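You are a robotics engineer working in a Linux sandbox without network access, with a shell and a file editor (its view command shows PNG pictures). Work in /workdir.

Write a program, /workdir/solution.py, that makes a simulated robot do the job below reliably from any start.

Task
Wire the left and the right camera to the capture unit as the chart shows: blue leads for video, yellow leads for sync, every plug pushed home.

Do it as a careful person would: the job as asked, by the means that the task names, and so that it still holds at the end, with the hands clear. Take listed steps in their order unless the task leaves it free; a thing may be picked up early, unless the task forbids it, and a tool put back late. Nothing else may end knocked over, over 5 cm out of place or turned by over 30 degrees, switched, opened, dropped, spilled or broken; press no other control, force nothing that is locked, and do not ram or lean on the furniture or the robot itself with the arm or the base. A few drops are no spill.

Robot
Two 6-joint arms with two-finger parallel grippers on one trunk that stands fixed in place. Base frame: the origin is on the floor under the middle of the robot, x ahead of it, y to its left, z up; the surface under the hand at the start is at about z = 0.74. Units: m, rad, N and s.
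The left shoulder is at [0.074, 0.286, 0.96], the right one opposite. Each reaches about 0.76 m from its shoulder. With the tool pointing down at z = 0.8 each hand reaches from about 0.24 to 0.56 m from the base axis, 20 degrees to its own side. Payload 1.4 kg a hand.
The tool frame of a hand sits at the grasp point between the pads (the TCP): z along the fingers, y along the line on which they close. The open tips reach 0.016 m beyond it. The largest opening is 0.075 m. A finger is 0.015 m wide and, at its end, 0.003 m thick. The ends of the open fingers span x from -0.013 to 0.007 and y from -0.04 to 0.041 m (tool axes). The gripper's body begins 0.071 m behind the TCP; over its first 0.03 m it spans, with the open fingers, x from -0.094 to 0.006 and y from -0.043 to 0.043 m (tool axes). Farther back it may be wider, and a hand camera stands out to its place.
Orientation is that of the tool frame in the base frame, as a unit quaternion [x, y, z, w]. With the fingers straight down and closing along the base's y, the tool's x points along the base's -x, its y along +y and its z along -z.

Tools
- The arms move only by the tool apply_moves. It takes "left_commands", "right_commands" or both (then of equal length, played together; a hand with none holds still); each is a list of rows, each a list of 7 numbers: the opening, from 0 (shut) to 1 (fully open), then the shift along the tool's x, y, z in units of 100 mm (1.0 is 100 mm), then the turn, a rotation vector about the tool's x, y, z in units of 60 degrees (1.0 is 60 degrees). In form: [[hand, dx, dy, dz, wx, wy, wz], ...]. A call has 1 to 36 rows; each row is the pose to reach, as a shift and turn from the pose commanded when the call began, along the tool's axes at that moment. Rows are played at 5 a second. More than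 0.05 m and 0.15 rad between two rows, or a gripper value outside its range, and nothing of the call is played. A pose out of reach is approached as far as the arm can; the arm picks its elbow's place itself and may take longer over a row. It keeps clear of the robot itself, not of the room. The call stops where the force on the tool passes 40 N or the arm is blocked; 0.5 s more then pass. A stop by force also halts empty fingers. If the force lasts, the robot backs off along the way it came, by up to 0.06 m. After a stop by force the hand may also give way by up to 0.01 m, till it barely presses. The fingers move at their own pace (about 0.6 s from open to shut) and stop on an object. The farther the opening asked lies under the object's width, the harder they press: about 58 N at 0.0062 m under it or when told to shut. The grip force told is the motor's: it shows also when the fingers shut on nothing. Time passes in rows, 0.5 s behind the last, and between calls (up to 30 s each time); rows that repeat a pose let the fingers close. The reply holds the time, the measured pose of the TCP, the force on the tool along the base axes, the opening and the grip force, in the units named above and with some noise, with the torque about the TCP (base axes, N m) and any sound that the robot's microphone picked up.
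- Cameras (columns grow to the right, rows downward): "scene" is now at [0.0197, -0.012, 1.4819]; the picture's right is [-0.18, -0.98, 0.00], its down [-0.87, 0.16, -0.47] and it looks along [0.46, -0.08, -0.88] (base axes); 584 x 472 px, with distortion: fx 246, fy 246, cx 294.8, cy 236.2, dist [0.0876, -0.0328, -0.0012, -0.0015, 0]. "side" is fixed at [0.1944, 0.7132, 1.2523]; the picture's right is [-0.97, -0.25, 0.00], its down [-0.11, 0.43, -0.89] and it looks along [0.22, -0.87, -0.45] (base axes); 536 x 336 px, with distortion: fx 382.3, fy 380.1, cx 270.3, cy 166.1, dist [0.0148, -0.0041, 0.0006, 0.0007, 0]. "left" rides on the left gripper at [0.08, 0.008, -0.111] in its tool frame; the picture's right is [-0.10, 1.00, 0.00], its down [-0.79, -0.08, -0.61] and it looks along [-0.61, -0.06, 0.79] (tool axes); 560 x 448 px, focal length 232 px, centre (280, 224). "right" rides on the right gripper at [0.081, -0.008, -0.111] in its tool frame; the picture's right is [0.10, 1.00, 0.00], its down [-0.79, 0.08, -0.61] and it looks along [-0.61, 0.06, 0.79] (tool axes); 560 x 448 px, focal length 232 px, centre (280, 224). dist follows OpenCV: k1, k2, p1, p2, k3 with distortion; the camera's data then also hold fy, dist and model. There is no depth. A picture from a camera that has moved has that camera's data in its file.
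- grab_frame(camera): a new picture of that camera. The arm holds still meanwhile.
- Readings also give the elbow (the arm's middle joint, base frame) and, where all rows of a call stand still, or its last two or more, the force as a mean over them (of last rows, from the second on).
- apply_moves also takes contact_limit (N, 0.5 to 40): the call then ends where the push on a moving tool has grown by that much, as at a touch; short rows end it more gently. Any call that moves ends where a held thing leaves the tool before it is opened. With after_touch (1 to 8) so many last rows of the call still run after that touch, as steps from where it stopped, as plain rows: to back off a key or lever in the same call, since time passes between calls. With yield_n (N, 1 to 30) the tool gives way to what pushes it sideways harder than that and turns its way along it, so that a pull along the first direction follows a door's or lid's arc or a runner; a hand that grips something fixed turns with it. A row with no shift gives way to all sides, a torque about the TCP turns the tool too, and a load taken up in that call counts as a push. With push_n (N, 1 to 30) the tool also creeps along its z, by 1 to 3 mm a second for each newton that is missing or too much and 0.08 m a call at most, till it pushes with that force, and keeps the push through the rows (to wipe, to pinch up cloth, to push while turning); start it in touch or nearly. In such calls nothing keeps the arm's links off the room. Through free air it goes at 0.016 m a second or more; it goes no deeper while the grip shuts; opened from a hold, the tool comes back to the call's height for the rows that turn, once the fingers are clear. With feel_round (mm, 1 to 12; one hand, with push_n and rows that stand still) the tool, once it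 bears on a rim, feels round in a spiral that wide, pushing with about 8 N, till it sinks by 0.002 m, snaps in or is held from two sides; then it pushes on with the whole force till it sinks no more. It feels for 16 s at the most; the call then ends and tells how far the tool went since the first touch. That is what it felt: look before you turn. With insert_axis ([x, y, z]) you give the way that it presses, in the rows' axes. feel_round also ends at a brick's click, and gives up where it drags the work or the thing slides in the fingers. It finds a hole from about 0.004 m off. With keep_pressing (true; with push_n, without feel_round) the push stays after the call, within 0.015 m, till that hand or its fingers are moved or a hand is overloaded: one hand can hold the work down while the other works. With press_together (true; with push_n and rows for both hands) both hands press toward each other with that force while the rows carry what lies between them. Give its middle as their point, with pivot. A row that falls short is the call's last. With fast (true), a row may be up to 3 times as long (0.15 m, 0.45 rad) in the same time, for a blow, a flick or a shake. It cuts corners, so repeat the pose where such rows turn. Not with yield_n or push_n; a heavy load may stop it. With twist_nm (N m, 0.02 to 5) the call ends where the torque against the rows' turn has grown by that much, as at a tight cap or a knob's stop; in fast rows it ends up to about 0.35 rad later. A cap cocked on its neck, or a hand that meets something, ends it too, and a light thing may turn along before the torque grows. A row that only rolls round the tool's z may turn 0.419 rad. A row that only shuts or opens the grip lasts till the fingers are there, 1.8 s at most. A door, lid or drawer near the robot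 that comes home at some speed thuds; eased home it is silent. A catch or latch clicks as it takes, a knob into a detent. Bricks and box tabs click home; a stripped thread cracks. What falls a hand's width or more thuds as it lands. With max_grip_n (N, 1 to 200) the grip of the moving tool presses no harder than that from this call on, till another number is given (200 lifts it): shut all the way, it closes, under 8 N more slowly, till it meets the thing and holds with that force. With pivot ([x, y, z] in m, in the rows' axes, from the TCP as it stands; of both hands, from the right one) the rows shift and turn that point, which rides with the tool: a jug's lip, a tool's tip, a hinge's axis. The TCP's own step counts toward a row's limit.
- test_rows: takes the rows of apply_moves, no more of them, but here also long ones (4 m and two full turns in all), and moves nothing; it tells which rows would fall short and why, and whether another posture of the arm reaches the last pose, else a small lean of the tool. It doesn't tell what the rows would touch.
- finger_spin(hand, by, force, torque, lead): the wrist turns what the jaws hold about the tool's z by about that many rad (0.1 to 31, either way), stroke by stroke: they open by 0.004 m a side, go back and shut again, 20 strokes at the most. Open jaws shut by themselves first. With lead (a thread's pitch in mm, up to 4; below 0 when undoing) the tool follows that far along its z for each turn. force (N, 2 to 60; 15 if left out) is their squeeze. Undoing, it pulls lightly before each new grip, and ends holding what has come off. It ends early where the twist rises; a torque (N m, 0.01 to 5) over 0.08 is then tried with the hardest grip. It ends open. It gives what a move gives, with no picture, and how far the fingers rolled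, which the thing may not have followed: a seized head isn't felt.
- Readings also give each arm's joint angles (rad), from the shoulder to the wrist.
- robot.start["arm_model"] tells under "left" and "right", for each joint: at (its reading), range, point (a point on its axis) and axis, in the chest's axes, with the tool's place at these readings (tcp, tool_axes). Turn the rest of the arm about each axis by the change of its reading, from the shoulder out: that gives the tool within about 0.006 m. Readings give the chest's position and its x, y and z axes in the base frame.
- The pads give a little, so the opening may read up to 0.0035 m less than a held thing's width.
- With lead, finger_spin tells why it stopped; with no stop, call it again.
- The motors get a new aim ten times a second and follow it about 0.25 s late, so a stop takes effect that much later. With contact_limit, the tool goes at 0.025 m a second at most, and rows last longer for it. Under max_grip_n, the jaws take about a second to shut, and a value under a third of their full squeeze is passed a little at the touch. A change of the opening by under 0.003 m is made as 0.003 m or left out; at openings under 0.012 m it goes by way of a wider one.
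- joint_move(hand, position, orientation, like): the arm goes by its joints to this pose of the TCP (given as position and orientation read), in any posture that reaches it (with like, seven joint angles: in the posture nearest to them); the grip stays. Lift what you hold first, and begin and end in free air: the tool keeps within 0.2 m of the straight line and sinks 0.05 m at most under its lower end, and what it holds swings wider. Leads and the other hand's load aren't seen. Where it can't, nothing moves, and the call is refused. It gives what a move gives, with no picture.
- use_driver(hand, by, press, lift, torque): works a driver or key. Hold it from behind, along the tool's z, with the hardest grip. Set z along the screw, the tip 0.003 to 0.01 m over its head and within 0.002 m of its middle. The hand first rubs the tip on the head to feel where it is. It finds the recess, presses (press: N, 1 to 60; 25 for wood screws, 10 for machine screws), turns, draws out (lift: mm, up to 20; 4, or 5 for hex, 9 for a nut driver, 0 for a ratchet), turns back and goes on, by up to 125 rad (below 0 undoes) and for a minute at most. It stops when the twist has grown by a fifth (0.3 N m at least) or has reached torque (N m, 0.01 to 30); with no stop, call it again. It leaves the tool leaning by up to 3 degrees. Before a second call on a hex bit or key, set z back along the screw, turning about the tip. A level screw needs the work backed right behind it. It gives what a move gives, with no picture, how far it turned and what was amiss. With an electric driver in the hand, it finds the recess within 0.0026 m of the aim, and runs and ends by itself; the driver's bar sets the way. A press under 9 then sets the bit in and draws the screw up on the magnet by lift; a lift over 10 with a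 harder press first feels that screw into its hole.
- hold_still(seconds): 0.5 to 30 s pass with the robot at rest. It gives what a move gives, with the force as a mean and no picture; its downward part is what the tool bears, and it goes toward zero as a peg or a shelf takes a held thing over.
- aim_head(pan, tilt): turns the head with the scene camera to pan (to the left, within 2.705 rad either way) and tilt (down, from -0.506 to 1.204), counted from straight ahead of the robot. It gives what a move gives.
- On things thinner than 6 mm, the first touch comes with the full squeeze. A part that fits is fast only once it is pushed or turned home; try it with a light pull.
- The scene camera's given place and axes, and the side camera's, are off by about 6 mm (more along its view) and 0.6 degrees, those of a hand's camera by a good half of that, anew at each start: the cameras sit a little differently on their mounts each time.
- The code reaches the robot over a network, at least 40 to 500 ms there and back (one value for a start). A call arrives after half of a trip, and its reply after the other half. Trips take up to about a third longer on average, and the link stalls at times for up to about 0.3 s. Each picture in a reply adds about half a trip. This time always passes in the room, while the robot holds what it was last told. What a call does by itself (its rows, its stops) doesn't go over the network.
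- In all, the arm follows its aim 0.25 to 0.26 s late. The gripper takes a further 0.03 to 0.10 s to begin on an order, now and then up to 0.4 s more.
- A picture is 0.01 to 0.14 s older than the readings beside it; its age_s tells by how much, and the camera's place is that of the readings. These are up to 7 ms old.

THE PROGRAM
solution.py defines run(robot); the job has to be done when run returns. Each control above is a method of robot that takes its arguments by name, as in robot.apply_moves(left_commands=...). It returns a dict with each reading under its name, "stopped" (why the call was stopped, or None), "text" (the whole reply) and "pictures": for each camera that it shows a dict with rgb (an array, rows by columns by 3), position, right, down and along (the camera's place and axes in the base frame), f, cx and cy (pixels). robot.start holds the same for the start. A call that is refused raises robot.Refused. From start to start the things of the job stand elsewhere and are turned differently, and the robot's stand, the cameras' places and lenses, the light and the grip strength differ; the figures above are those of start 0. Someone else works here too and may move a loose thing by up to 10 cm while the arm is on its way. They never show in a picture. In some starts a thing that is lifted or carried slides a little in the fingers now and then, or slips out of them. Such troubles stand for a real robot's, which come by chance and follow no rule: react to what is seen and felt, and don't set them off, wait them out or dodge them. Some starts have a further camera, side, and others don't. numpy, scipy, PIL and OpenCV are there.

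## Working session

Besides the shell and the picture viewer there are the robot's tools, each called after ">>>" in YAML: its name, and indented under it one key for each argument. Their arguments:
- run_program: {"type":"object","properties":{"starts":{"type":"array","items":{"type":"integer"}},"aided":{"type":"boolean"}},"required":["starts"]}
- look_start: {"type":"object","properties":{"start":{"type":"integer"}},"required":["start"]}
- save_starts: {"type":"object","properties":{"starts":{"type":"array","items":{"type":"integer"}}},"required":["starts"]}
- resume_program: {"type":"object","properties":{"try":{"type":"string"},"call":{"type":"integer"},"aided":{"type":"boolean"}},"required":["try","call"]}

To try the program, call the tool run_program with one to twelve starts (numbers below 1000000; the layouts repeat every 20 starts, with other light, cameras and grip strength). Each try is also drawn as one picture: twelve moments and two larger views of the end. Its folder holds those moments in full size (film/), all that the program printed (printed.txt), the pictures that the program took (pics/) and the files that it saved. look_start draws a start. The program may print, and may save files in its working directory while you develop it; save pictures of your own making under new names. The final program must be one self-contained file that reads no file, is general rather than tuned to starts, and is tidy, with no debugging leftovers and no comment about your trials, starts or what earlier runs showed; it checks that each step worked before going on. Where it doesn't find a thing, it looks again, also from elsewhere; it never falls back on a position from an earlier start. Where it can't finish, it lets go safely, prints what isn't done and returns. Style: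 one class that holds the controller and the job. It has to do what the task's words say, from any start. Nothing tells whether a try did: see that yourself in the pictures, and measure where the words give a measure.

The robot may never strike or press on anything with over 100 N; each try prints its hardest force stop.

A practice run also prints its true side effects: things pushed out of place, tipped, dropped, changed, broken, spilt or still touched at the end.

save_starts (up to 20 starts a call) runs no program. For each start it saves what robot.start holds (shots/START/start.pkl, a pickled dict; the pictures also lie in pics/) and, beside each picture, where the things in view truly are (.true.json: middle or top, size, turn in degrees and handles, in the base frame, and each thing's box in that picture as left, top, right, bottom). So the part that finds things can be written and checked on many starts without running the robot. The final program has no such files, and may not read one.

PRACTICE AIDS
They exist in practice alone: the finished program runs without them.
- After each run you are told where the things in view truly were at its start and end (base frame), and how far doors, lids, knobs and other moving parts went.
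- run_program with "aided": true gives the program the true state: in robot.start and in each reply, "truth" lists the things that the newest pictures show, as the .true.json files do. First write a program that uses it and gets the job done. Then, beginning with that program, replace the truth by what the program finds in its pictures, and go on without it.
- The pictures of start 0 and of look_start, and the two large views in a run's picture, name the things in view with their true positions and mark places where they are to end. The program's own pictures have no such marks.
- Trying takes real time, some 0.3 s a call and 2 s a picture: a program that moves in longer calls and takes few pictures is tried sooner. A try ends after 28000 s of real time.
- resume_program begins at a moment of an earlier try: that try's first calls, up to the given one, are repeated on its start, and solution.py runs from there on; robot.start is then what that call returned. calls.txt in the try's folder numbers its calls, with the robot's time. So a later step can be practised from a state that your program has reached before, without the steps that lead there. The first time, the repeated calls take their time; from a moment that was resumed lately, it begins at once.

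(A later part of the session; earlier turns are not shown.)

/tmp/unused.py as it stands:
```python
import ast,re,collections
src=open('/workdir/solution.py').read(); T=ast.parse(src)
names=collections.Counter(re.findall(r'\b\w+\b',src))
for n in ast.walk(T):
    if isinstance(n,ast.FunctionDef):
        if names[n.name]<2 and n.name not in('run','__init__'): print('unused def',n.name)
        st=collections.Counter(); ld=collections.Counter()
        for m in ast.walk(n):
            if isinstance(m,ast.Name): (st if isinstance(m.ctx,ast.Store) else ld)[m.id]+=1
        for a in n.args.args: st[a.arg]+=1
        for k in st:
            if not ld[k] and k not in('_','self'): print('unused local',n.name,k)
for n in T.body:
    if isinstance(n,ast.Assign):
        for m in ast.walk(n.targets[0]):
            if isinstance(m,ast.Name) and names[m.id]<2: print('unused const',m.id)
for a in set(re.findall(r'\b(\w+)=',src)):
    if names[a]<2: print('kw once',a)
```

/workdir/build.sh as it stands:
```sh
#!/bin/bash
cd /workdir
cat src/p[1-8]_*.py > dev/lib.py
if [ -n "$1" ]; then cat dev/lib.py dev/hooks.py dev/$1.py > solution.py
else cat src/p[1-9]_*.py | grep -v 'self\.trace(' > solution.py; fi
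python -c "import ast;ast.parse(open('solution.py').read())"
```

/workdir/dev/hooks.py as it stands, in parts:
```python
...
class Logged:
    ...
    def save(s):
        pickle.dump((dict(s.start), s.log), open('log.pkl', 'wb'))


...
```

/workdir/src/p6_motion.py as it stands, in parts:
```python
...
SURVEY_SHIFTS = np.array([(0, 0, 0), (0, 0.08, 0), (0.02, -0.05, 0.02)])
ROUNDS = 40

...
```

```bash
cd /workdir && cat src/p4_trace.py && cat src/p7_handling.py
```

```text
# ---------------------------------------------------------------- which plugs belong together

CABLE_RADIUS, STRIDE = 0.003, 0.008
CABLE_LENGTH = {VIDEO: 0.472, SYNC: 0.495}      # from one plug's body to the other's
CHART_TRUST = 10.0                              # the pictures must speak so much against a lead that was wired
PLUG_DOUBT = [0.6, 1.27, 1.32], [14, 0.6, -25]  # cost of a guess by its score: a clear plug must belong to a lead
BENDS = np.radians([(turn, climb) for turn in (-32, -20, -12, -6, -2, 2, 6, 12, 20, 32) for climb in (-7, 0, 7)])


def colour_evidence(views, kind):
    """A function that tells how well all the pictures agree that points in space have a lead's colour."""
    tints = []
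    for view in views:
        colours = view.colours
        tints.append(cv2.GaussianBlur(np.maximum(colours[kind], 0.5 * colours[VIDEO + SYNC - kind]), (0, 0), 0.7))

    def evidence(points):
        total, weights = 0.5 * 0.02, 0.02
        for view, tint in zip(views, tints):
            uv = pixels(view, points)
            weight = in_sight(view, uv, 2) * (0.1 / ((points - view.pose[:3, 3]) ** 2).sum(-1)) ** 2
            total, weights = total + weight * sample(tint, uv), weights + weight
        return total / weights
    return evidence


def varied_best(points, angles, costs):
    """The best of these courses; only so many from each patch of table, so that both ways of a crossing stay."""
    order = np.argsort(costs)
    cells = np.c_[points / [0.003, 0.003, 0.006], angles / 0.17].round() @ 1000.0 ** np.arange(5)
    order = order[np.sort(np.unique(cells[order], return_index=True)[1])]
    patches = (points[order, :2] / 0.02).round() @ [1, 1000]
    grouped = np.argsort(patches, kind="stable")
    ranks = np.arange(len(order)) - np.searchsorted(patches[grouped], patches[grouped])
    return order[np.sort(grouped[ranks < 130])[:700]]


def follow_cable(evidence, plug, length):
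    """The best courses of a cable that leaves this plug: one set of candidates for each stride."""
    points, angles, costs = carry(plug, [-X * BODY_LENGTH]), np.array([[heading(plug) + np.pi, 0]]), np.zeros(1)
    strides = [Record(points=points, angles=angles, costs=costs, parents=[0])]
    for _ in range(round(length / STRIDE)):
        angles = angles[:, None] + BENDS
        yaw, climb = np.moveaxis(angles, 2, 0)
        points = points[:, None] + STRIDE * np.dstack([np.cos(yaw) * np.cos(climb), np.sin(yaw) * np.cos(climb),
                                                       np.sin(climb)])
        height = np.maximum(points[..., 2] - TABLE - CABLE_RADIUS, 0)
        points[..., 2] = TABLE + CABLE_RADIUS + height
        climb[height == 0] = 0
        costs = (costs[:, None] + (BENDS ** 2).sum(1) * 6 + 2 * (1 - evidence(points))
                 + np.interp(height, [0, 0.015, 0.06, 0.1], [0, 0.15, 0.3, 3])).ravel()
        points, angles = points.reshape(-1, 3), angles.reshape(-1, 2)
        keep = varied_best(points, angles, costs)
        points, angles, costs = points[keep], angles[keep], costs[keep]
        strides.append(Record(points=points, angles=angles, costs=costs, parents=keep // len(BENDS)))
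    return strides


def course(strides, count, index):
    points = []
    for stride in strides[count::-1]:
        points.append(stride.points[index])
        index = stride.parents[index]
    return np.array(points[::-1])


def meeting(first, second, length):
    """The cost and the course of the best cable of this length whose halves come from two plugs and meet."""
    def marks(stride, sense):
        yaw = stride.angles[:, 0]
        return np.c_[stride.points / [0.003, 0.003, 0.008], sense * np.c_[np.cos(yaw), np.sin(yaw)] / 0.35]

    best, total = (np.inf, None), len(first) - 1
    for count in range(6, total - 5, 3):
        near = first[count]
        tree = cKDTree(np.c_[marks(near, 1), np.sqrt(near.costs - near.costs[0])])
        for rest in range(total - count - 2, total - count + 3):
            far = second[rest]
            gaps, indices = tree.query(np.c_[marks(far, -1), 0 * far.costs], distance_upper_bound=7)
            costs = near.costs[0] + gaps ** 2 + far.costs + (((count + rest) * STRIDE - length) / 0.008) ** 2
            if costs.min() < best[0]:
                index = costs.argmin()
                halves = course(first, count, indices[index]), course(second, rest, index)[-2::-1]
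                best = costs[index], np.vstack(halves)
    return best


def lead_options(views, kind, ends):
    """Every way in which a cable may join two of these ends, or run from one to a plug that is not seen."""
    evidence, length, options = colour_evidence(views, kind), CABLE_LENGTH[kind], []
    courses = [follow_cable(evidence, end.pose, length) for end in ends]
    for i, (end, strides) in enumerate(zip(ends, courses)):
        for other, back in zip(ends[:i], courses):
            cost, path = meeting(strides, back, length)
            if end.socket and other.socket == partner(end.socket):
                cost -= CHART_TRUST
            if path is not None:
                options.append(Record(kind=kind, ends=[end, other], path=path, cost=cost + end.doubt + other.doubt))
        path = course(strides, len(strides) - 1, 0)
        hidden = Record(pose=level_pose(path[-1], strides[-1].angles[0, 0]) @ frame(X * BODY_LENGTH),
                        socket=None, doubt=None)
        options.append(Record(kind=kind, ends=[end, hidden], path=path, cost=strides[-1].costs[0] + end.doubt + 15))
    return options


def find_leads(views, tint, kind, seated):
    """The two leads of a kind, given the map of their colour and the poses of the plugs that are in sockets.

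    A lead's lead_by tells how much worse the best other pairing of the plugs explains the pictures.
    """
    ends = [Record(pose=pose, socket=socket, doubt=-50.0) for socket, pose in seated.items()]
    guesses = plug_guesses(tint)
    ends += [Record(pose=pose, socket=None, doubt=np.interp(score, *PLUG_DOUBT))
             for rank, (pose, score) in enumerate(guesses[:6 - len(seated)]) if rank < 4 - len(seated) or score > 0.9]
    options = lead_options(views, kind, ends)
    for option in options:
        option.key = {id(end) for end in option.ends}
    pairs = sorted(((a, b) for i, a in enumerate(options) for b in options[:i] if not a.key & b.key),
                   key=lambda pair: pair[0].cost + pair[1].cost)
    if not pairs:
        return []
    for lead, other in (pairs[0], pairs[0][::-1]):
        rival = next((a.cost + b.cost for a, b in pairs
                      if any(o.key & lead.key and o.key & other.key for o in (a, b))), np.inf)
        lead.lead_by = rival - lead.cost - other.cost
    return list(pairs[0])

    # ------------------------------------------------------------ taking and leaving the leads

    def hover(self, grip):
        """Bring the hand over its grip, with the other arm out of the way, and look."""
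        for arm in self.arms.values():
            if arm is not grip.arm:
                self.park(arm)
        self.grip, grip.arm.opening = grip, grip.opening / FULL_OPENING
        self.travel(grip.arm, shifted(grip.pose, HOVER + Z * 0.01))
        self.creep(grip.arm, shifted(grip.pose, Z * 0.022), 0.004, learn=True)
        return self.look(grip.arm)

    def touch_down(self, arm, pose):
        """Lower the fingertips till something stops them; tells how far above the pose that was."""
        for depth in (0.003, 0.006, 0.009):
            self.creep(arm, shifted(pose, -Z * depth), 0.003)
            low = (carry(true_tool(arm), FINGER_TIP) - carry(pose, FINGER_TIP))[2]
            self.trace('touch', depth, pose_gap(pose, true_tool(arm)), arm.force / 1000)
            if low + depth > 0.0025 or arm.force[2] > 9:
                break
        if arm.force[2] > 9:
            self.play(arm, [(arm.q + arm.aim) / 2])
        arm.trim = arm.trim @ inverse(true_camera(arm)) @ shifted(true_camera(arm), -Z * min(low, 0.004))
        return low

    def landing(self, grip, plug):
        """The hand's pose on a plug as it is now seen. To plug it in, the hand dips as the plug's nose does."""
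        spot, dip = plug_spot(plug) @ frame(X * 0.013 * plug[2, 0]), np.degrees(np.arcsin(-plug[2, 0]))
        for less in (dip, dip / 2, 0) if grip.direct and dip > 7 else (0,):
            pose = grip_pose(spot, np.subtract(grip.style, (0, less, 0)), grip.opening)
            if self.reaches(grip.arm, pose, -0.003) and (not less or self.hand_room(pose, grip.opening) > 0.004):
                return pose
        return frame(pose[:3, 3], grip.pose[:3, :3])

    def land_on_plug(self, grip):
        """Set the open fingers down astride a plug on the table; gives the plug's pose."""
        arm, kind, view = grip.arm, grip.kind, self.hover(grip)
        fit = fit_lying_plug(view, kind, grip.end.pose, 0.005, [8, 5, 3, 2])
        self.trace('hover', fit.hits, fit.share, untwist(inverse(grip.end.pose) @ fit.pose))
        if fit.hits < 18 or fit.share < 0.5:
            raise Setback(f"a {KIND_NAME[kind]} plug is no longer where it was seen")
        plug, bias = fit.pose, np.zeros(3)
        for _ in range(3):
            grip.pose = self.landing(grip, plug)
            low = self.touch_down(arm, shifted(grip.pose, bias))
            # The table's true height tells where along the line of sight the plug lies.
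            sight, rise = plug[:3, 3] - view.pose[:3, 3], min(low, 0.004)
            plug = shifted(plug, sight * (TABLE + PLUG_HEIGHT + rise - plug[2, 3]) / sight[2] - Z * rise)
            view = self.look(arm)
            fit = fit_lying_plug(view, kind, plug, 0.003, [6, 4, 3, 2])
            plug = fit.pose
            miss = (carry(true_tool(arm), FINGER_TIP) - carry(self.landing(grip, plug), FINGER_TIP)) * [1, 1, 0]
            along, aside, _ = miss @ plug_spot(plug)[:3, :3]
            self.trace('down', fit.hits, fit.share, np.array([along, aside, low]))
            if fit.hits < 10 or fit.share < 0.4:
                raise Setback(f"a {KIND_NAME[kind]} plug is not between the fingers")
            if abs(aside) < 0.0055 and (-0.005 < along < 0.0035 and low < 0.0055 if grip.direct
                                        else abs(along) < 0.007 and low < 0.009):
                return plug
            bias -= 0.5 * miss
            self.glide(arm, shifted(grip.pose, HOVER))
        raise Setback("the fingers do not land beside the plug")

    def turn_over(self, grip):
        """The held plug lay on its side: set it down with the hand rolled, this way and that in turn."""
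        sense = (-1) ** sum(other.direct and other.socket == grip.socket for other in self.tried)
        for tilt in (50 * sense, -50 * sense):
            style = (grip.style[0], LEAN, tilt)
            spots = self.better_spots(grip.lead, grip.end, [grip.arm], style, straightness=0)
            if spots:
                pose = grip_pose(spots[0], style, grip.opening)
                self.travel(grip.arm, shifted(pose, HOVER))
                grip.pose = pose
                self.creep(grip.arm, shifted(pose, Z * 0.001), 0.004)
                self.trace('turned', tilt, spots[0][:3, 3], np.degrees(heading(spots[0])).round())
                return

    def grasp_plug(self, grip):
        """Take hold of a plug on the table; gives its pose in the tool's frame."""
        arm, plug = grip.arm, self.land_on_plug(grip)
        plug = inverse(true_tool(arm)) @ plug
        for _ in range(3):
            self.set_opening(arm, 0)
            self.trace('shut', arm.width)
            if grip.direct and grip.kind == VIDEO and abs(arm.width - EDGEWISE_WIDTH) < 0.001:
                self.turn_over(grip)
                raise Setback("a video plug lay on its side")
            spare = arm.width - GRIPPED_WIDTH[grip.kind]
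            if (-0.0012 if grip.direct else -0.004) < spare < 0.0012:
                return squared_hold(plug)
            self.set_opening(arm, grip.opening)
            if spare > 0 and not grip.direct:       # another cable is caught too: grip above it
                self.creep(arm, shifted(true_tool(arm), Z * 0.005), 0.002)
        raise Setback("the fingers did not close on the plug as they should")

    def grasp_cable(self, grip):
        kind, view = grip.kind, self.hover(grip)
        asides = np.arange(-0.008, 0.0081, 0.001)
        stripe = patch(-0.012, 0.012, 0, 0.002) + Z * CABLE_RADIUS
        uv = pixels(view, carry(grip.spot, stripe + np.outer(asides, Y)[:, None]))
        seen = in_sight(view, uv)
        cover = (sample(view.colours[kind], uv) * seen).sum(1) / np.maximum(seen.sum(1), 15)
        self.trace('cable', cover.max(), asides[cover.argmax()])
        if cover.max() < 0.5:
            raise Setback(f"a {KIND_NAME[kind]} cable is no longer where it was seen")
        grip.pose = shifted(grip.pose, grip.spot[:3, 1] * asides[cover > 0.9 * cover.max()].mean())
        if self.touch_down(grip.arm, grip.pose) > 0.007:
            raise Setback("the fingers came down on something")
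        self.set_opening(grip.arm, 0)
        self.trace('shut', grip.arm.width)
        if not 0.0015 < grip.arm.width < 0.0065:
            raise Setback("the fingers did not close on the cable")

    def release(self, arm, opening):
        """Open the fingers where they are, and rise."""
        self.play(arm, [arm.q])
        self.set_opening(arm, opening)
        self.glide(arm, shifted(true_tool(arm), Z * 0.04))

    def shift(self, grip, goal):
        """Carry a plug or a cable low over the table to this pose of the hand, and leave it there."""
        arm = grip.arm
        if grip.index:
            self.grasp_cable(grip)
        else:
            self.grasp_plug(grip)
        goal = shifted(goal, Z * np.clip(pose_gap(grip.pose, true_tool(arm))[2], 0, 0.008))
        self.glide(arm, shifted(grip.pose, Z * 0.022))
        self.glide(arm, shifted(goal, Z * 0.022))
        self.creep(arm, shifted(goal, Z * 0.001), 0.006)
        self.release(arm, grip.opening)

    def let_go(self):
        """After a setback: lay what is held back on the table, and bring the hand up."""
        grip, self.grip = self.grip, None
        if grip is None:
            return
        arm = grip.arm
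        with suppress(Setback, self.robot.Refused):
            if arm.opening == 0 and arm.width > 0.0015 and true_tool(arm)[2, 3] > grip.pose[2, 3] + 0.012:
                self.travel(arm, shifted(grip.pose, HOVER))
                self.creep(arm, shifted(grip.pose, Z * 0.003), 0.006)
        with suppress(Setback, self.robot.Refused):
            self.release(arm, grip.opening)

    # ------------------------------------------------------------ plugging in

    def hand_at(self, socket, depth, aside=(0, 0)):
        """The hand's pose that has the held plug's tip so deep in a socket."""
        return self.socket_pose(socket) @ frame([depth - NOSE_LENGTH, *aside]) @ inverse(self.grip.held)

    def tip_depth(self, socket):
        return carry(inverse(self.socket_pose(socket)) @ true_tool(self.grip.arm) @ self.grip.held, X * NOSE_LENGTH)[0]

    def push(self, socket, depth, force, dip=0, swing=0):
        """Push or pull the held plug toward a depth. A push acts a little low, which keeps the plug level."""
        mouth = self.socket_pose(socket)
        rocked = mouth @ frame(0, rotation(np.radians([0, dip, swing]))) @ inverse(mouth) @ self.hand_at(socket, depth)
        self.press(self.grip.arm, rocked, mouth[:3, 3] - Z * np.clip(0.0003 * force, 0, 0.006), force * mouth[:3, 0])
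        self.trace('push', force, untwist(inverse(mouth) @ true_tool(self.grip.arm) @ self.grip.held @ frame(X * NOSE_LENGTH)), self.snapped)

    def sight_sockets(self):
        """With a plug in the hand: check that it is still there, and take the hand's place from the rig."""
        arm = self.grip.arm
        view = self.look(arm)
        if abs(arm.width - GRIPPED_WIDTH[self.grip.kind]) > 0.002:
            raise Setback("the plug has slipped from the fingers")
        if not self.sight_rig(arm, view):
            raise Setback("the sockets are not in sight")
        return view

    def sight_plug(self, socket, doubt=0.0002):
        """See how the plug sits in the fingers; doubt is how unsure that is along the plug."""
        arm, kind, view = self.grip.arm, self.grip.kind, self.sight_sockets()
        view.hidden[:] = 0
        held, swing = (squared_hold(self.grip.held), 0.3) if kind == VIDEO else (self.grip.held, 1)
        guesses = [true_tool(arm) @ held @ twist([-0.012, 0, up, 0, pitch, 0]) @ frame(X * 0.012)
                   for up, pitch in product((0, -0.004, 0.004), (0, -0.2, 0.2, -0.45, 0.45))]
        fit = fit_plug(view, kind, guesses, [doubt, 0.0005, 0.0015], [1, 4, swing], [5, 3, 2, 2], trust=1.5)
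        self.grip.held = inverse(true_tool(arm)) @ fit.pose @ OUTLINE_OFFSET[kind]
        slid = untwist(inverse(USUAL_HOLD) @ self.grip.held)
        room = self.hand_room(self.hand_at(socket, NOSE_LENGTH), arm.width)
        self.trace('held', fit.hits, fit.share, slid, np.array([room]))
        if fit.score < 0.08 or slid[0] > 0.014 or abs(slid[4]) > 0.3 or room < 0.001:
            raise Setback("the plug has slid in the fingers")

    def feel_face(self, socket):
        """Touch the face above the socket with the plug's tip: that tells how far from the camera the plug is."""
        arm = self.grip.arm
        self.sight_plug(socket, 0.001)
        for depth in (0.008, 0.016):
            self.creep(arm, self.hand_at(socket, depth, (0, 0.013)), 0.004)
            self.trace('feel', depth, np.array([self.tip_depth(socket)]), arm.force / 1000)
            if self.tip_depth(socket) < depth - 0.004:
                view = self.sight_sockets()
                plug = true_tool(arm) @ self.grip.held
                sight = plug[:3, 3] - view.pose[:3, 3]
                self.trace('face', np.array([self.tip_depth(socket)]))
                plug = shifted(plug, -sight * self.tip_depth(socket) / (sight @ self.rig[:3, 0]))
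                self.grip.held = inverse(true_tool(arm)) @ plug
                return

    def enter(self, socket, aside):
        """One stroke at a socket; tells whether the tip has gone in."""
        arm = self.grip.arm
        self.glide(arm, self.hand_at(socket, -0.03, aside))
        self.creep(arm, self.hand_at(socket, -0.012, aside), 0.004, learn=True)
        self.sight_plug(socket)
        self.snapped = False
        self.creep(arm, self.hand_at(socket, 0.004, aside), 0.002)
        self.trace('stroke', aside, untwist(inverse(self.socket_pose(socket)) @ true_tool(arm) @ self.grip.held @ frame(X * NOSE_LENGTH)))
        self.push(socket, 0.008, 8)
        return self.tip_depth(socket) > 0.0022

    def push_home(self, socket):
        """Push a plug whose tip has gone in; tells whether it was heard to snap home."""
        for force, dip, swing in PUSHES:
            self.push(socket, NOSE_LENGTH, force, dip, swing)
            if self.snapped or self.tip_depth(socket) < 0.0055:
                break
        return self.snapped

    def pull_out(self, socket):
        for force, dip, swing in PULLS:
            self.push(socket, 0.003, -force, dip, swing)
            if self.tip_depth(socket) < 0.002:
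                return
        self.release(self.grip.arm, self.grip.opening)
        raise Setback(f"a plug sticks in {socket_name(socket)}")

    def plug_in(self, grip, socket):
        """Take a plug from the table, find its socket's opening and push the plug till it snaps home."""
        arm = grip.arm
        grip.held = self.grasp_plug(grip)
        self.travel(arm, self.hand_at(socket, -0.04, (0, 0.013)))
        try:
            for attempt, aside in enumerate(SEARCH):
                if attempt in (0, 2, 5):
                    if attempt:
                        self.glide(arm, self.hand_at(socket, -0.03, (0, 0.013)))
                    self.feel_face(socket)
                if self.enter(socket, aside):
                    if self.push_home(socket):
                        self.tried = []
                        return self.release(arm, 0.027)
                    self.pull_out(socket)
            raise Setback(f"the plug does not go into {socket_name(socket)}")
        except Setback:
            if arm.opening == 0:
                self.glide(arm, shifted(true_tool(arm), -0.03 * self.rig[:3, 0]))
            raise

    def unplug(self, socket):
        """Draw a plug out of its socket and lay it on the table before it."""
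        arm, mouth = self.arms_for(socket)[0], self.socket_pose(socket)
        pose = mouth @ frame(-X * self.depths[socket]) @ inverse(USUAL_HOLD)
        grip = Record(arm=arm, kind=socket[2], pose=pose, opening=0.027, held=USUAL_HOLD)
        self.sight_rig(arm, self.hover(grip))
        self.creep(arm, pose, 0.003)
        self.set_opening(arm, 0)
        if abs(arm.width - GRIPPED_WIDTH[socket[2]]) > 0.002:
            raise Setback(f"the fingers did not close on the plug in {socket_name(socket)}")
        self.pull_out(socket)
        self.glide(arm, self.hand_at(socket, -0.04))
        grip.pose = grip_pose(plug_spot(mouth @ frame(-X * 0.07)))
        self.glide(arm, shifted(grip.pose, HOVER))
        self.creep(arm, shifted(grip.pose, Z * 0.002), 0.006)
        self.release(arm, grip.opening)
```

```bash
cd /workdir && sed -i 's/^ROUNDS = 40/ROUNDS = 60/' src/p6_motion.py && ./build.sh && awk 'length>120' solution.py; python /tmp/unused.py; grep -n "trace(\|open(\|truth\|pickle\|imwrite\|\.save(" solution.py; wc -l solution.py; md5sum solution.py; diff solution.py dev/final_candidate_a.py; cp solution.py dev/final_candidate_b.py
```

```text
kw once reverse
kw once indexing
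kw once distance_upper_bound
kw once returnPoints
kw once like
kw once endpoint
kw once return_index
kw once keepdims
kw once repeat
kw once initial
kw once orientation
32:    return axis * np.arctan2(sine, (np.trace(matrix) - 1) / 2) / max(sine, 1e-12)
1035:        blur = view.f * np.sqrt(np.trace(covariance[:3, :3]) / 0.2 ** 2 + np.trace(covariance[3:, 3:]))
1547 solution.py
eab2ff66719cffde1fafbaff56fcbd37  solution.py
632d631
< PLUG_DOUBT = [0.6, 1.27, 1.32], [14, 0.6, -25]  # cost of a guess by its score: a clear plug must belong to a lead
739c738
<     ends += [Record(pose=pose, socket=None, doubt=np.interp(score, *PLUG_DOUBT))
---
>     ends += [Record(pose=pose, socket=None, doubt=20 * max(0.0, 1.3 - score))
856c855
< ROUNDS = 60
---
> ROUNDS = 40
```

>>> run_program:
  starts: [2000,2001,2002,2003,2004,2005,2006,2007,2008,2009]

```text
start 2000: the program ran to its end; ended at 899 s after 359 calls; force stops 0; side effects: none; picture: runs/035_start2000/film.png
truly, at the start (base frame, m): video lead middle [0.243, -0.04, 0.743]; video plug middle [0.263, 0.208, 0.747], turned -5.0 degrees; video plug middle [0.222, -0.288, 0.747], turned 175.0 degrees; sync lead middle [0.395, -0.036, 0.743]; sync plug middle [0.367, 0.223, 0.747], turned 4.0 degrees; sync plug middle [0.423, -0.295, 0.747], turned -175.0 degrees; video lead middle [0.325, -0.03, 0.743]; video plug middle [0.333, 0.219, 0.747], turned -2.0 degrees; video plug middle [0.316, -0.278, 0.747], turned 178.0 degrees; sync lead middle [0.401, -0.11, 0.746]; sync plug middle [0.411, 0.151, 0.747], turned 177.0 degrees; sync plug middle [0.401, -0.371, 0.747], turned 1.0 degrees
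truly, at the end (base frame, m): video lead middle [0.356, -0.202, 0.773]; video plug middle [0.473, -0.084, 0.795], turned -90.0 degrees; video plug middle [0.472, -0.332, 0.8], turned -90.0 degrees; sync lead middle [0.354, -0.013, 0.766]; sync plug middle [0.473, 0.112, 0.8], turned -90.0 degrees; sync plug middle [0.473, -0.136, 0.795], turned -90.0 degrees; video lead middle [0.364, 0.028, 0.769]; video plug middle [0.473, 0.148, 0.8], turned -90.0 degrees; video plug middle [0.472, -0.033, 0.795], turned -89.0 degrees; sync lead middle [0.39, -0.203, 0.781]; sync plug middle [0.473, -0.188, 0.795], turned 89.0 degrees; sync plug middle [0.473, -0.368, 0.8], turned 89.0 degrees
Setback: the plug has slid in the fingers

start 2001: the program ran to its end; ended at 696 s after 312 calls; force stops 0; side effects: none; picture: runs/035_start2001/film.png
truly, at the start (base frame, m): video lead middle [0.241, 0.099, 0.743]; video plug middle [0.233, 0.348, 0.747], turned 2.0 degrees; video plug middle [0.249, -0.149, 0.747], turned -178.0 degrees; sync lead middle [0.298, 0.073, 0.743]; sync plug middle [0.294, 0.334, 0.747], turned 1.0 degrees; sync plug middle [0.302, -0.188, 0.747], turned -179.0 degrees; video lead middle [0.444, 0.109, 0.743]; video plug middle [0.435, 0.357, 0.747], turned 3.0 degrees; video plug middle [0.45, -0.139, 0.747], turned -178.0 degrees; sync lead middle [0.392, 0.003, 0.743]; sync plug middle [0.394, 0.263, 0.747], turned 8.0 degrees; sync plug middle [0.361, -0.256, 0.747], turned 173.0 degrees
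truly, at the end (base frame, m): video lead middle [0.358, -0.054, 0.769]; video plug middle [0.473, 0.066, 0.795], turned -90.0 degrees; video plug middle [0.472, -0.182, 0.8], turned -90.0 degrees; sync lead middle [0.351, 0.143, 0.767]; sync plug middle [0.473, 0.262, 0.8], turned -90.0 degrees; sync plug middle [0.473, 0.014, 0.795], turned -90.0 degrees; video lead middle [0.38, 0.155, 0.774]; video plug middle [0.473, 0.298, 0.8], turned -90.0 degrees; video plug middle [0.473, 0.118, 0.795], turned -90.0 degrees; sync lead middle [0.375, -0.077, 0.767]; sync plug middle [0.473, -0.038, 0.795], turned -91.0 degrees; sync plug middle [0.473, -0.218, 0.8], turned -90.0 degrees

start 2002: the program ran to its end; ended at 810 s after 362 calls; force stops 0; side effects: none; picture: runs/035_start2002/film.png
truly, at the start (base frame, m): video lead middle [0.232, 0.036, 0.743]; video plug middle [0.234, 0.285, 0.747], turned -1.0 degrees; video plug middle [0.229, -0.212, 0.747], turned 179.0 degrees; sync lead middle [0.427, 0.208, 0.748]; sync plug middle [0.422, 0.469, 0.747], turned 5.0 degrees; sync plug middle [0.405, -0.052, 0.747], turned 178.0 degrees; video lead middle [0.342, 0.139, 0.743]; video plug middle [0.342, 0.387, 0.747], turned -3.0 degrees; video plug middle [0.344, -0.109, 0.747], turned -180.0 degrees; sync lead middle [0.443, 0.042, 0.743]; sync plug middle [0.35, 0.281, 0.747], turned 32.0 degrees; sync plug middle [0.499, -0.21, 0.747], turned -163.0 degrees
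truly, at the end (base frame, m): video lead middle [0.357, -0.004, 0.769]; video plug middle [0.473, 0.116, 0.795], turned -90.0 degrees; video plug middle [0.472, -0.132, 0.8], turned -91.0 degrees; sync lead middle [0.35, 0.185, 0.767]; sync plug middle [0.473, 0.312, 0.8], turned -95.0 degrees; sync plug middle [0.473, 0.064, 0.795], turned 89.0 degrees; video lead middle [0.381, 0.203, 0.78]; video plug middle [0.473, 0.348, 0.8], turned -90.0 degrees; video plug middle [0.473, 0.168, 0.795], turned -90.0 degrees; sync lead middle [0.373, -0.029, 0.768]; sync plug middle [0.473, 0.012, 0.795], turned -91.0 degrees; sync plug middle [0.473, -0.168, 0.8], turned -90.0 degrees
Setback: a pose is out of the left arm's reach

start 2003: the program ran to its end; ended at 1042 s after 407 calls; force stops 0; side effects: none; picture: runs/035_start2003/film.png
truly, at the start (base frame, m): video lead middle [0.224, -0.095, 0.743]; video plug middle [0.229, 0.154, 0.747], turned -1.0 degrees; video plug middle [0.22, -0.343, 0.747], turned 179.0 degrees; sync lead middle [0.296, -0.171, 0.743]; sync plug middle [0.318, 0.088, 0.747], turned 6.0 degrees; sync plug middle [0.233, -0.423, 0.747], turned 165.0 degrees; video lead middle [0.388, -0.021, 0.744]; video plug middle [0.432, 0.223, 0.747], turned -5.0 degrees; video plug middle [0.33, -0.262, 0.747], turned 169.0 degrees; sync lead middle [0.4, -0.007, 0.744]; sync plug middle [0.383, 0.254, 0.747], turned -174.0 degrees; sync plug middle [0.413, -0.267, 0.747], turned 3.0 degrees
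truly, at the end (base frame, m): video lead middle [0.356, -0.204, 0.774]; video plug middle [0.472, -0.084, 0.795], turned -90.0 degrees; video plug middle [0.472, -0.332, 0.8], turned -90.0 degrees; sync lead middle [0.343, -0.275, 0.769]; sync plug middle [0.473, -0.188, 0.795], turned -90.0 degrees; sync plug middle [0.473, -0.368, 0.8], turned -90.0 degrees; video lead middle [0.352, 0.059, 0.768]; video plug middle [0.473, 0.148, 0.8], turned -90.0 degrees; video plug middle [0.473, -0.032, 0.795], turned -90.0 degrees; sync lead middle [0.349, -0.011, 0.771]; sync plug middle [0.473, 0.112, 0.8], turned 90.0 degrees; sync plug middle [0.473, -0.136, 0.795], turned 90.0 degrees
Setback: the right arm's move fell short: stopped in row 6 (right hand): the held thing left the tool

start 2004: the program ran to its end; ended at 685 s after 313 calls; force stops 0; side effects: none; picture: runs/035_start2004/film.png
truly, at the start (base frame, m): video lead middle [0.284, -0.131, 0.744]; video plug middle [0.247, 0.112, 0.747], turned 4.0 degrees; video plug middle [0.329, -0.374, 0.747], turned -170.0 degrees; sync lead middle [0.283, -0.14, 0.743]; sync plug middle [0.308, 0.12, 0.747], turned -1.0 degrees; sync plug middle [0.252, -0.4, 0.747], turned 174.0 degrees; video lead middle [0.339, 0.116, 0.743]; video plug middle [0.331, 0.364, 0.747], turned 2.0 degrees; video plug middle [0.353, -0.133, 0.747], turned -174.0 degrees; sync lead middle [0.367, -0.002, 0.743]; sync plug middle [0.406, 0.256, 0.747], turned -9.0 degrees; sync plug middle [0.327, -0.26, 0.747], turned 171.0 degrees
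truly, at the end (base frame, m): video lead middle [0.357, -0.104, 0.768]; video plug middle [0.472, 0.016, 0.795], turned -90.0 degrees; video plug middle [0.472, -0.232, 0.8], turned -90.0 degrees; sync lead middle [0.351, 0.093, 0.768]; sync plug middle [0.473, 0.212, 0.8], turned -90.0 degrees; sync plug middle [0.473, -0.036, 0.795], turned -90.0 degrees; video lead middle [0.381, 0.103, 0.775]; video plug middle [0.473, 0.248, 0.8], turned -90.0 degrees; video plug middle [0.472, 0.067, 0.795], turned -89.0 degrees; sync lead middle [0.373, -0.128, 0.767]; sync plug middle [0.473, -0.088, 0.795], turned -91.0 degrees; sync plug middle [0.473, -0.268, 0.8], turned -90.0 degrees

start 2005: the program ran to its end; ended at 618 s after 270 calls; force stops 0; side effects: none; picture: runs/035_start2005/film.png
truly, at the start (base frame, m): video lead middle [0.294, 0.138, 0.743]; video plug middle [0.304, 0.386, 0.747], turned -2.0 degrees; video plug middle [0.285, -0.111, 0.747], turned 178.0 degrees; sync lead middle [0.453, 0.162, 0.744]; sync plug middle [0.388, 0.414, 0.747], turned 12.0 degrees; sync plug middle [0.51, -0.092, 0.747], turned -169.0 degrees; video lead middle [0.418, 0.029, 0.744]; video plug middle [0.479, 0.266, 0.748], turned -25.0 degrees; video plug middle [0.409, -0.219, 0.747], turned -178.0 degrees; sync lead middle [0.494, 0.194, 0.743]; sync plug middle [0.511, 0.447, 0.747], turned 13.0 degrees; sync plug middle [0.44, -0.057, 0.747], turned 175.0 degrees
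truly, at the end (base frame, m): video lead middle [0.4, 0.266, 0.769]; video plug middle [0.523, 0.348, 0.8], turned -90.0 degrees; video plug middle [0.523, 0.168, 0.795], turned -90.0 degrees; sync lead middle [0.434, -0.01, 0.775]; sync plug middle [0.523, 0.012, 0.795], turned 90.0 degrees; sync plug middle [0.523, -0.168, 0.8], turned 89.0 degrees; video lead middle [0.411, -0.005, 0.764]; video plug middle [0.522, 0.116, 0.795], turned -90.0 degrees; video plug middle [0.522, -0.132, 0.8], turned -90.0 degrees; sync lead middle [0.43, 0.141, 0.774]; sync plug middle [0.523, 0.312, 0.8], turned -89.0 degrees; sync plug middle [0.523, 0.064, 0.795], turned -89.0 degrees

start 2006: the program ran to its end; ended at 717 s after 291 calls; force stops 0; side effects: none; picture: runs/035_start2006/film.png
truly, at the start (base frame, m): video lead middle [0.395, 0.055, 0.743]; video plug middle [0.343, 0.296, 0.747], turned 8.0 degrees; video plug middle [0.426, -0.187, 0.749], turned 178.0 degrees; sync lead middle [0.288, -0.043, 0.743]; sync plug middle [0.311, 0.217, 0.747], turned -5.0 degrees; sync plug middle [0.265, -0.303, 0.747], turned 175.0 degrees; video lead middle [0.404, -0.102, 0.744]; video plug middle [0.456, 0.141, 0.747], turned -12.0 degrees; video plug middle [0.354, -0.345, 0.747], turned 169.0 degrees; sync lead middle [0.436, -0.04, 0.745]; sync plug middle [0.408, 0.217, 0.747], turned 5.0 degrees; sync plug middle [0.429, -0.298, 0.747], turned 173.0 degrees
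truly, at the end (base frame, m): video lead middle [0.359, 0.08, 0.768]; video plug middle [0.473, 0.198, 0.8], turned -90.0 degrees; video plug middle [0.472, 0.017, 0.795], turned -88.0 degrees; sync lead middle [0.343, -0.224, 0.769]; sync plug middle [0.473, -0.138, 0.795], turned -90.0 degrees; sync plug middle [0.473, -0.318, 0.8], turned -90.0 degrees; video lead middle [0.367, -0.131, 0.773]; video plug middle [0.472, -0.034, 0.795], turned -90.0 degrees; video plug middle [0.472, -0.282, 0.8], turned -90.0 degrees; sync lead middle [0.356, 0.068, 0.77]; sync plug middle [0.473, 0.162, 0.8], turned -90.0 degrees; sync plug middle [0.473, -0.086, 0.795], turned -90.0 degrees

start 2007: the program ran to its end; ended at 702 s after 316 calls; force stops 0; side effects: none; picture: runs/035_start2007/film.png
truly, at the start (base frame, m): video lead middle [0.334, -0.065, 0.744]; video plug middle [0.271, 0.173, 0.747], turned 6.0 degrees; video plug middle [0.384, -0.303, 0.747], turned -179.0 degrees; sync lead middle [0.346, -0.039, 0.743]; sync plug middle [0.349, 0.22, 0.747], turned 4.0 degrees; sync plug middle [0.315, -0.295, 0.747], turned 177.0 degrees; video lead middle [0.396, 0.031, 0.743]; video plug middle [0.392, 0.28, 0.747], turned 1.0 degrees; video plug middle [0.398, -0.217, 0.747], turned -179.0 degrees; sync lead middle [0.497, -0.059, 0.743]; sync plug middle [0.503, 0.202, 0.747], turned -1.0 degrees; sync plug middle [0.491, -0.32, 0.747], turned 179.0 degrees
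truly, at the end (base frame, m): video lead middle [0.407, -0.054, 0.769]; video plug middle [0.523, 0.066, 0.795], turned -90.0 degrees; video plug middle [0.522, -0.182, 0.8], turned -90.0 degrees; sync lead middle [0.4, 0.142, 0.769]; sync plug middle [0.523, 0.262, 0.8], turned -90.0 degrees; sync plug middle [0.523, 0.014, 0.795], turned -90.0 degrees; video lead middle [0.416, 0.176, 0.767]; video plug middle [0.523, 0.298, 0.8], turned -90.0 degrees; video plug middle [0.523, 0.118, 0.795], turned -90.0 degrees; sync lead middle [0.44, -0.057, 0.778]; sync plug middle [0.523, -0.038, 0.795], turned -91.0 degrees; sync plug middle [0.523, -0.218, 0.8], turned -91.0 degrees
Setback: the fingers do not land beside the plug

start 2008: the program ran to its end; ended at 689 s after 303 calls; force stops 0; side effects: none; picture: runs/035_start2008/film.png
truly, at the start (base frame, m): video lead middle [0.29, 0.163, 0.743]; video plug middle [0.304, 0.411, 0.747], turned -3.0 degrees; video plug middle [0.276, -0.085, 0.747], turned 177.0 degrees; sync lead middle [0.333, 0.014, 0.743]; sync plug middle [0.351, 0.274, 0.747], turned -4.0 degrees; sync plug middle [0.314, -0.246, 0.747], turned 176.0 degrees; video lead middle [0.386, -0.068, 0.743]; video plug middle [0.376, 0.18, 0.747], turned 2.0 degrees; video plug middle [0.394, -0.316, 0.747], turned -178.0 degrees; sync lead middle [0.488, 0.054, 0.743]; sync plug middle [0.492, 0.315, 0.747], turned -1.0 degrees; sync plug middle [0.483, -0.207, 0.747], turned 179.0 degrees
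truly, at the end (base frame, m): video lead middle [0.401, 0.222, 0.768]; video plug middle [0.522, 0.298, 0.799], turned -90.0 degrees; video plug middle [0.522, 0.118, 0.795], turned -90.0 degrees; sync lead middle [0.4, 0.141, 0.77]; sync plug middle [0.523, 0.262, 0.8], turned -90.0 degrees; sync plug middle [0.523, 0.014, 0.795], turned -90.0 degrees; video lead middle [0.408, -0.057, 0.771]; video plug middle [0.523, 0.066, 0.795], turned -90.0 degrees; video plug middle [0.522, -0.182, 0.8], turned -90.0 degrees; sync lead middle [0.395, -0.13, 0.767]; sync plug middle [0.523, -0.038, 0.795], turned -90.0 degrees; sync plug middle [0.523, -0.218, 0.8], turned -90.0 degrees

start 2009: the program ran to its end; ended at 883 s after 347 calls; force stops 0; side effects: none; picture: runs/035_start2009/film.png
truly, at the start (base frame, m): video lead middle [0.303, 0.078, 0.746]; video plug middle [0.332, 0.323, 0.747], turned -5.0 degrees; video plug middle [0.258, -0.164, 0.747], turned 164.0 degrees; sync lead middle [0.32, -0.063, 0.744]; sync plug middle [0.288, 0.195, 0.747], turned 12.0 degrees; sync plug middle [0.345, -0.322, 0.747], turned -173.0 degrees; video lead middle [0.395, -0.147, 0.744]; video plug middle [0.327, 0.092, 0.747], turned 16.0 degrees; video plug middle [0.458, -0.386, 0.747], turned -165.0 degrees; sync lead middle [0.399, -0.046, 0.743]; sync plug middle [0.416, 0.214, 0.747], turned -4.0 degrees; sync plug middle [0.381, -0.305, 0.747], turned 180.0 degrees
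truly, at the end (base frame, m): video lead middle [0.362, 0.125, 0.773]; video plug middle [0.473, 0.248, 0.8], turned -90.0 degrees; video plug middle [0.472, 0.068, 0.795], turned -89.0 degrees; sync lead middle [0.389, -0.106, 0.79]; sync plug middle [0.473, -0.088, 0.795], turned -91.0 degrees; sync plug middle [0.473, -0.268, 0.8], turned -91.0 degrees; video lead middle [0.359, -0.105, 0.766]; video plug middle [0.472, 0.016, 0.795], turned -90.0 degrees; video plug middle [0.472, -0.232, 0.8], turned -90.0 degrees; sync lead middle [0.353, 0.088, 0.764]; sync plug middle [0.473, 0.212, 0.8], turned -90.0 degrees; sync plug middle [0.473, -0.036, 0.795], turned -90.0 degrees
Setback: a sync plug is not between the fingers
```

View /workdir/runs/035_start2002/film.png

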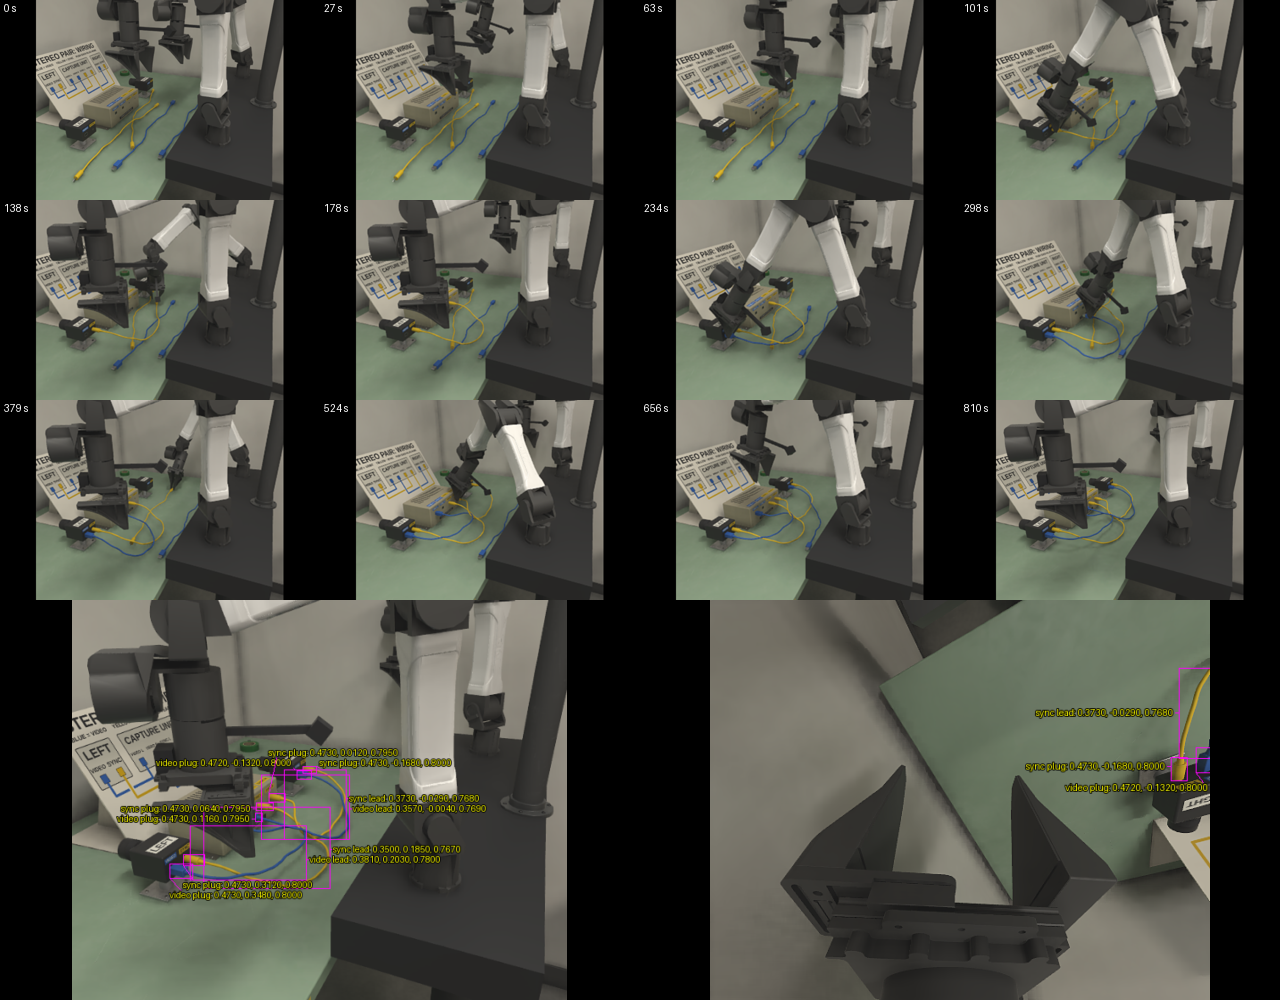

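```bash
cd /workdir && ls runs/035_start2002 runs/035_start2002/film; ls runs/035_start2002/pics/*.png | tail -6; grep -n -i "left the tool\|thud" runs/035_start200*/calls.txt | cut -c1-300; head -5 runs/035_start2003/calls.txt | cut -c1-300
```

```text
runs/035_start2002:
calls.txt
film
film.png
pics
printed.txt
solution.py

runs/035_start2002/film:
00_0s.png
01_27s.png
02_63s.png
03_101s.png
04_138s.png
05_178s.png
06_234s.png
07_298s.png
08_379s.png
09_524s.png
10_656s.png
11_810s.png
runs/035_start2002/pics/389_left.png
runs/035_start2002/pics/392_left.png
runs/035_start2002/pics/401_left.png
runs/035_start2002/pics/403_left.png
runs/035_start2002/pics/405_right.png
runs/035_start2002/pics/407_right.png
1 1.0 s joint_move
2 2.1 s joint_move
3 6.2 s apply_moves
4 9.1 s apply_moves
5 12.6 s apply_moves
```

```bash
cd /workdir && python - <<'E'
from PIL import Image
import glob
f=sorted(glob.glob('runs/035_start2002/pics/*.png'))[-4:]
W=Image.new('RGB',(1120,896))
for i,p in enumerate(f): W.paste(Image.open(p),((i%2)*560,(i//2)*448))
W.save('view/last2002.png')
E
ls runs/035_start2003/pics/*.png | wc -l; cat runs/035_start2003/printed.txt | head; grep -c . runs/035_start2003/calls.txt; grep -v "apply_moves$\|joint_move$\|grab_frame$" runs/035_start2003/calls.txt | head
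```

```text
122
Setback: the right arm's move fell short: stopped in row 6 (right hand): the held thing left the tool
407
```

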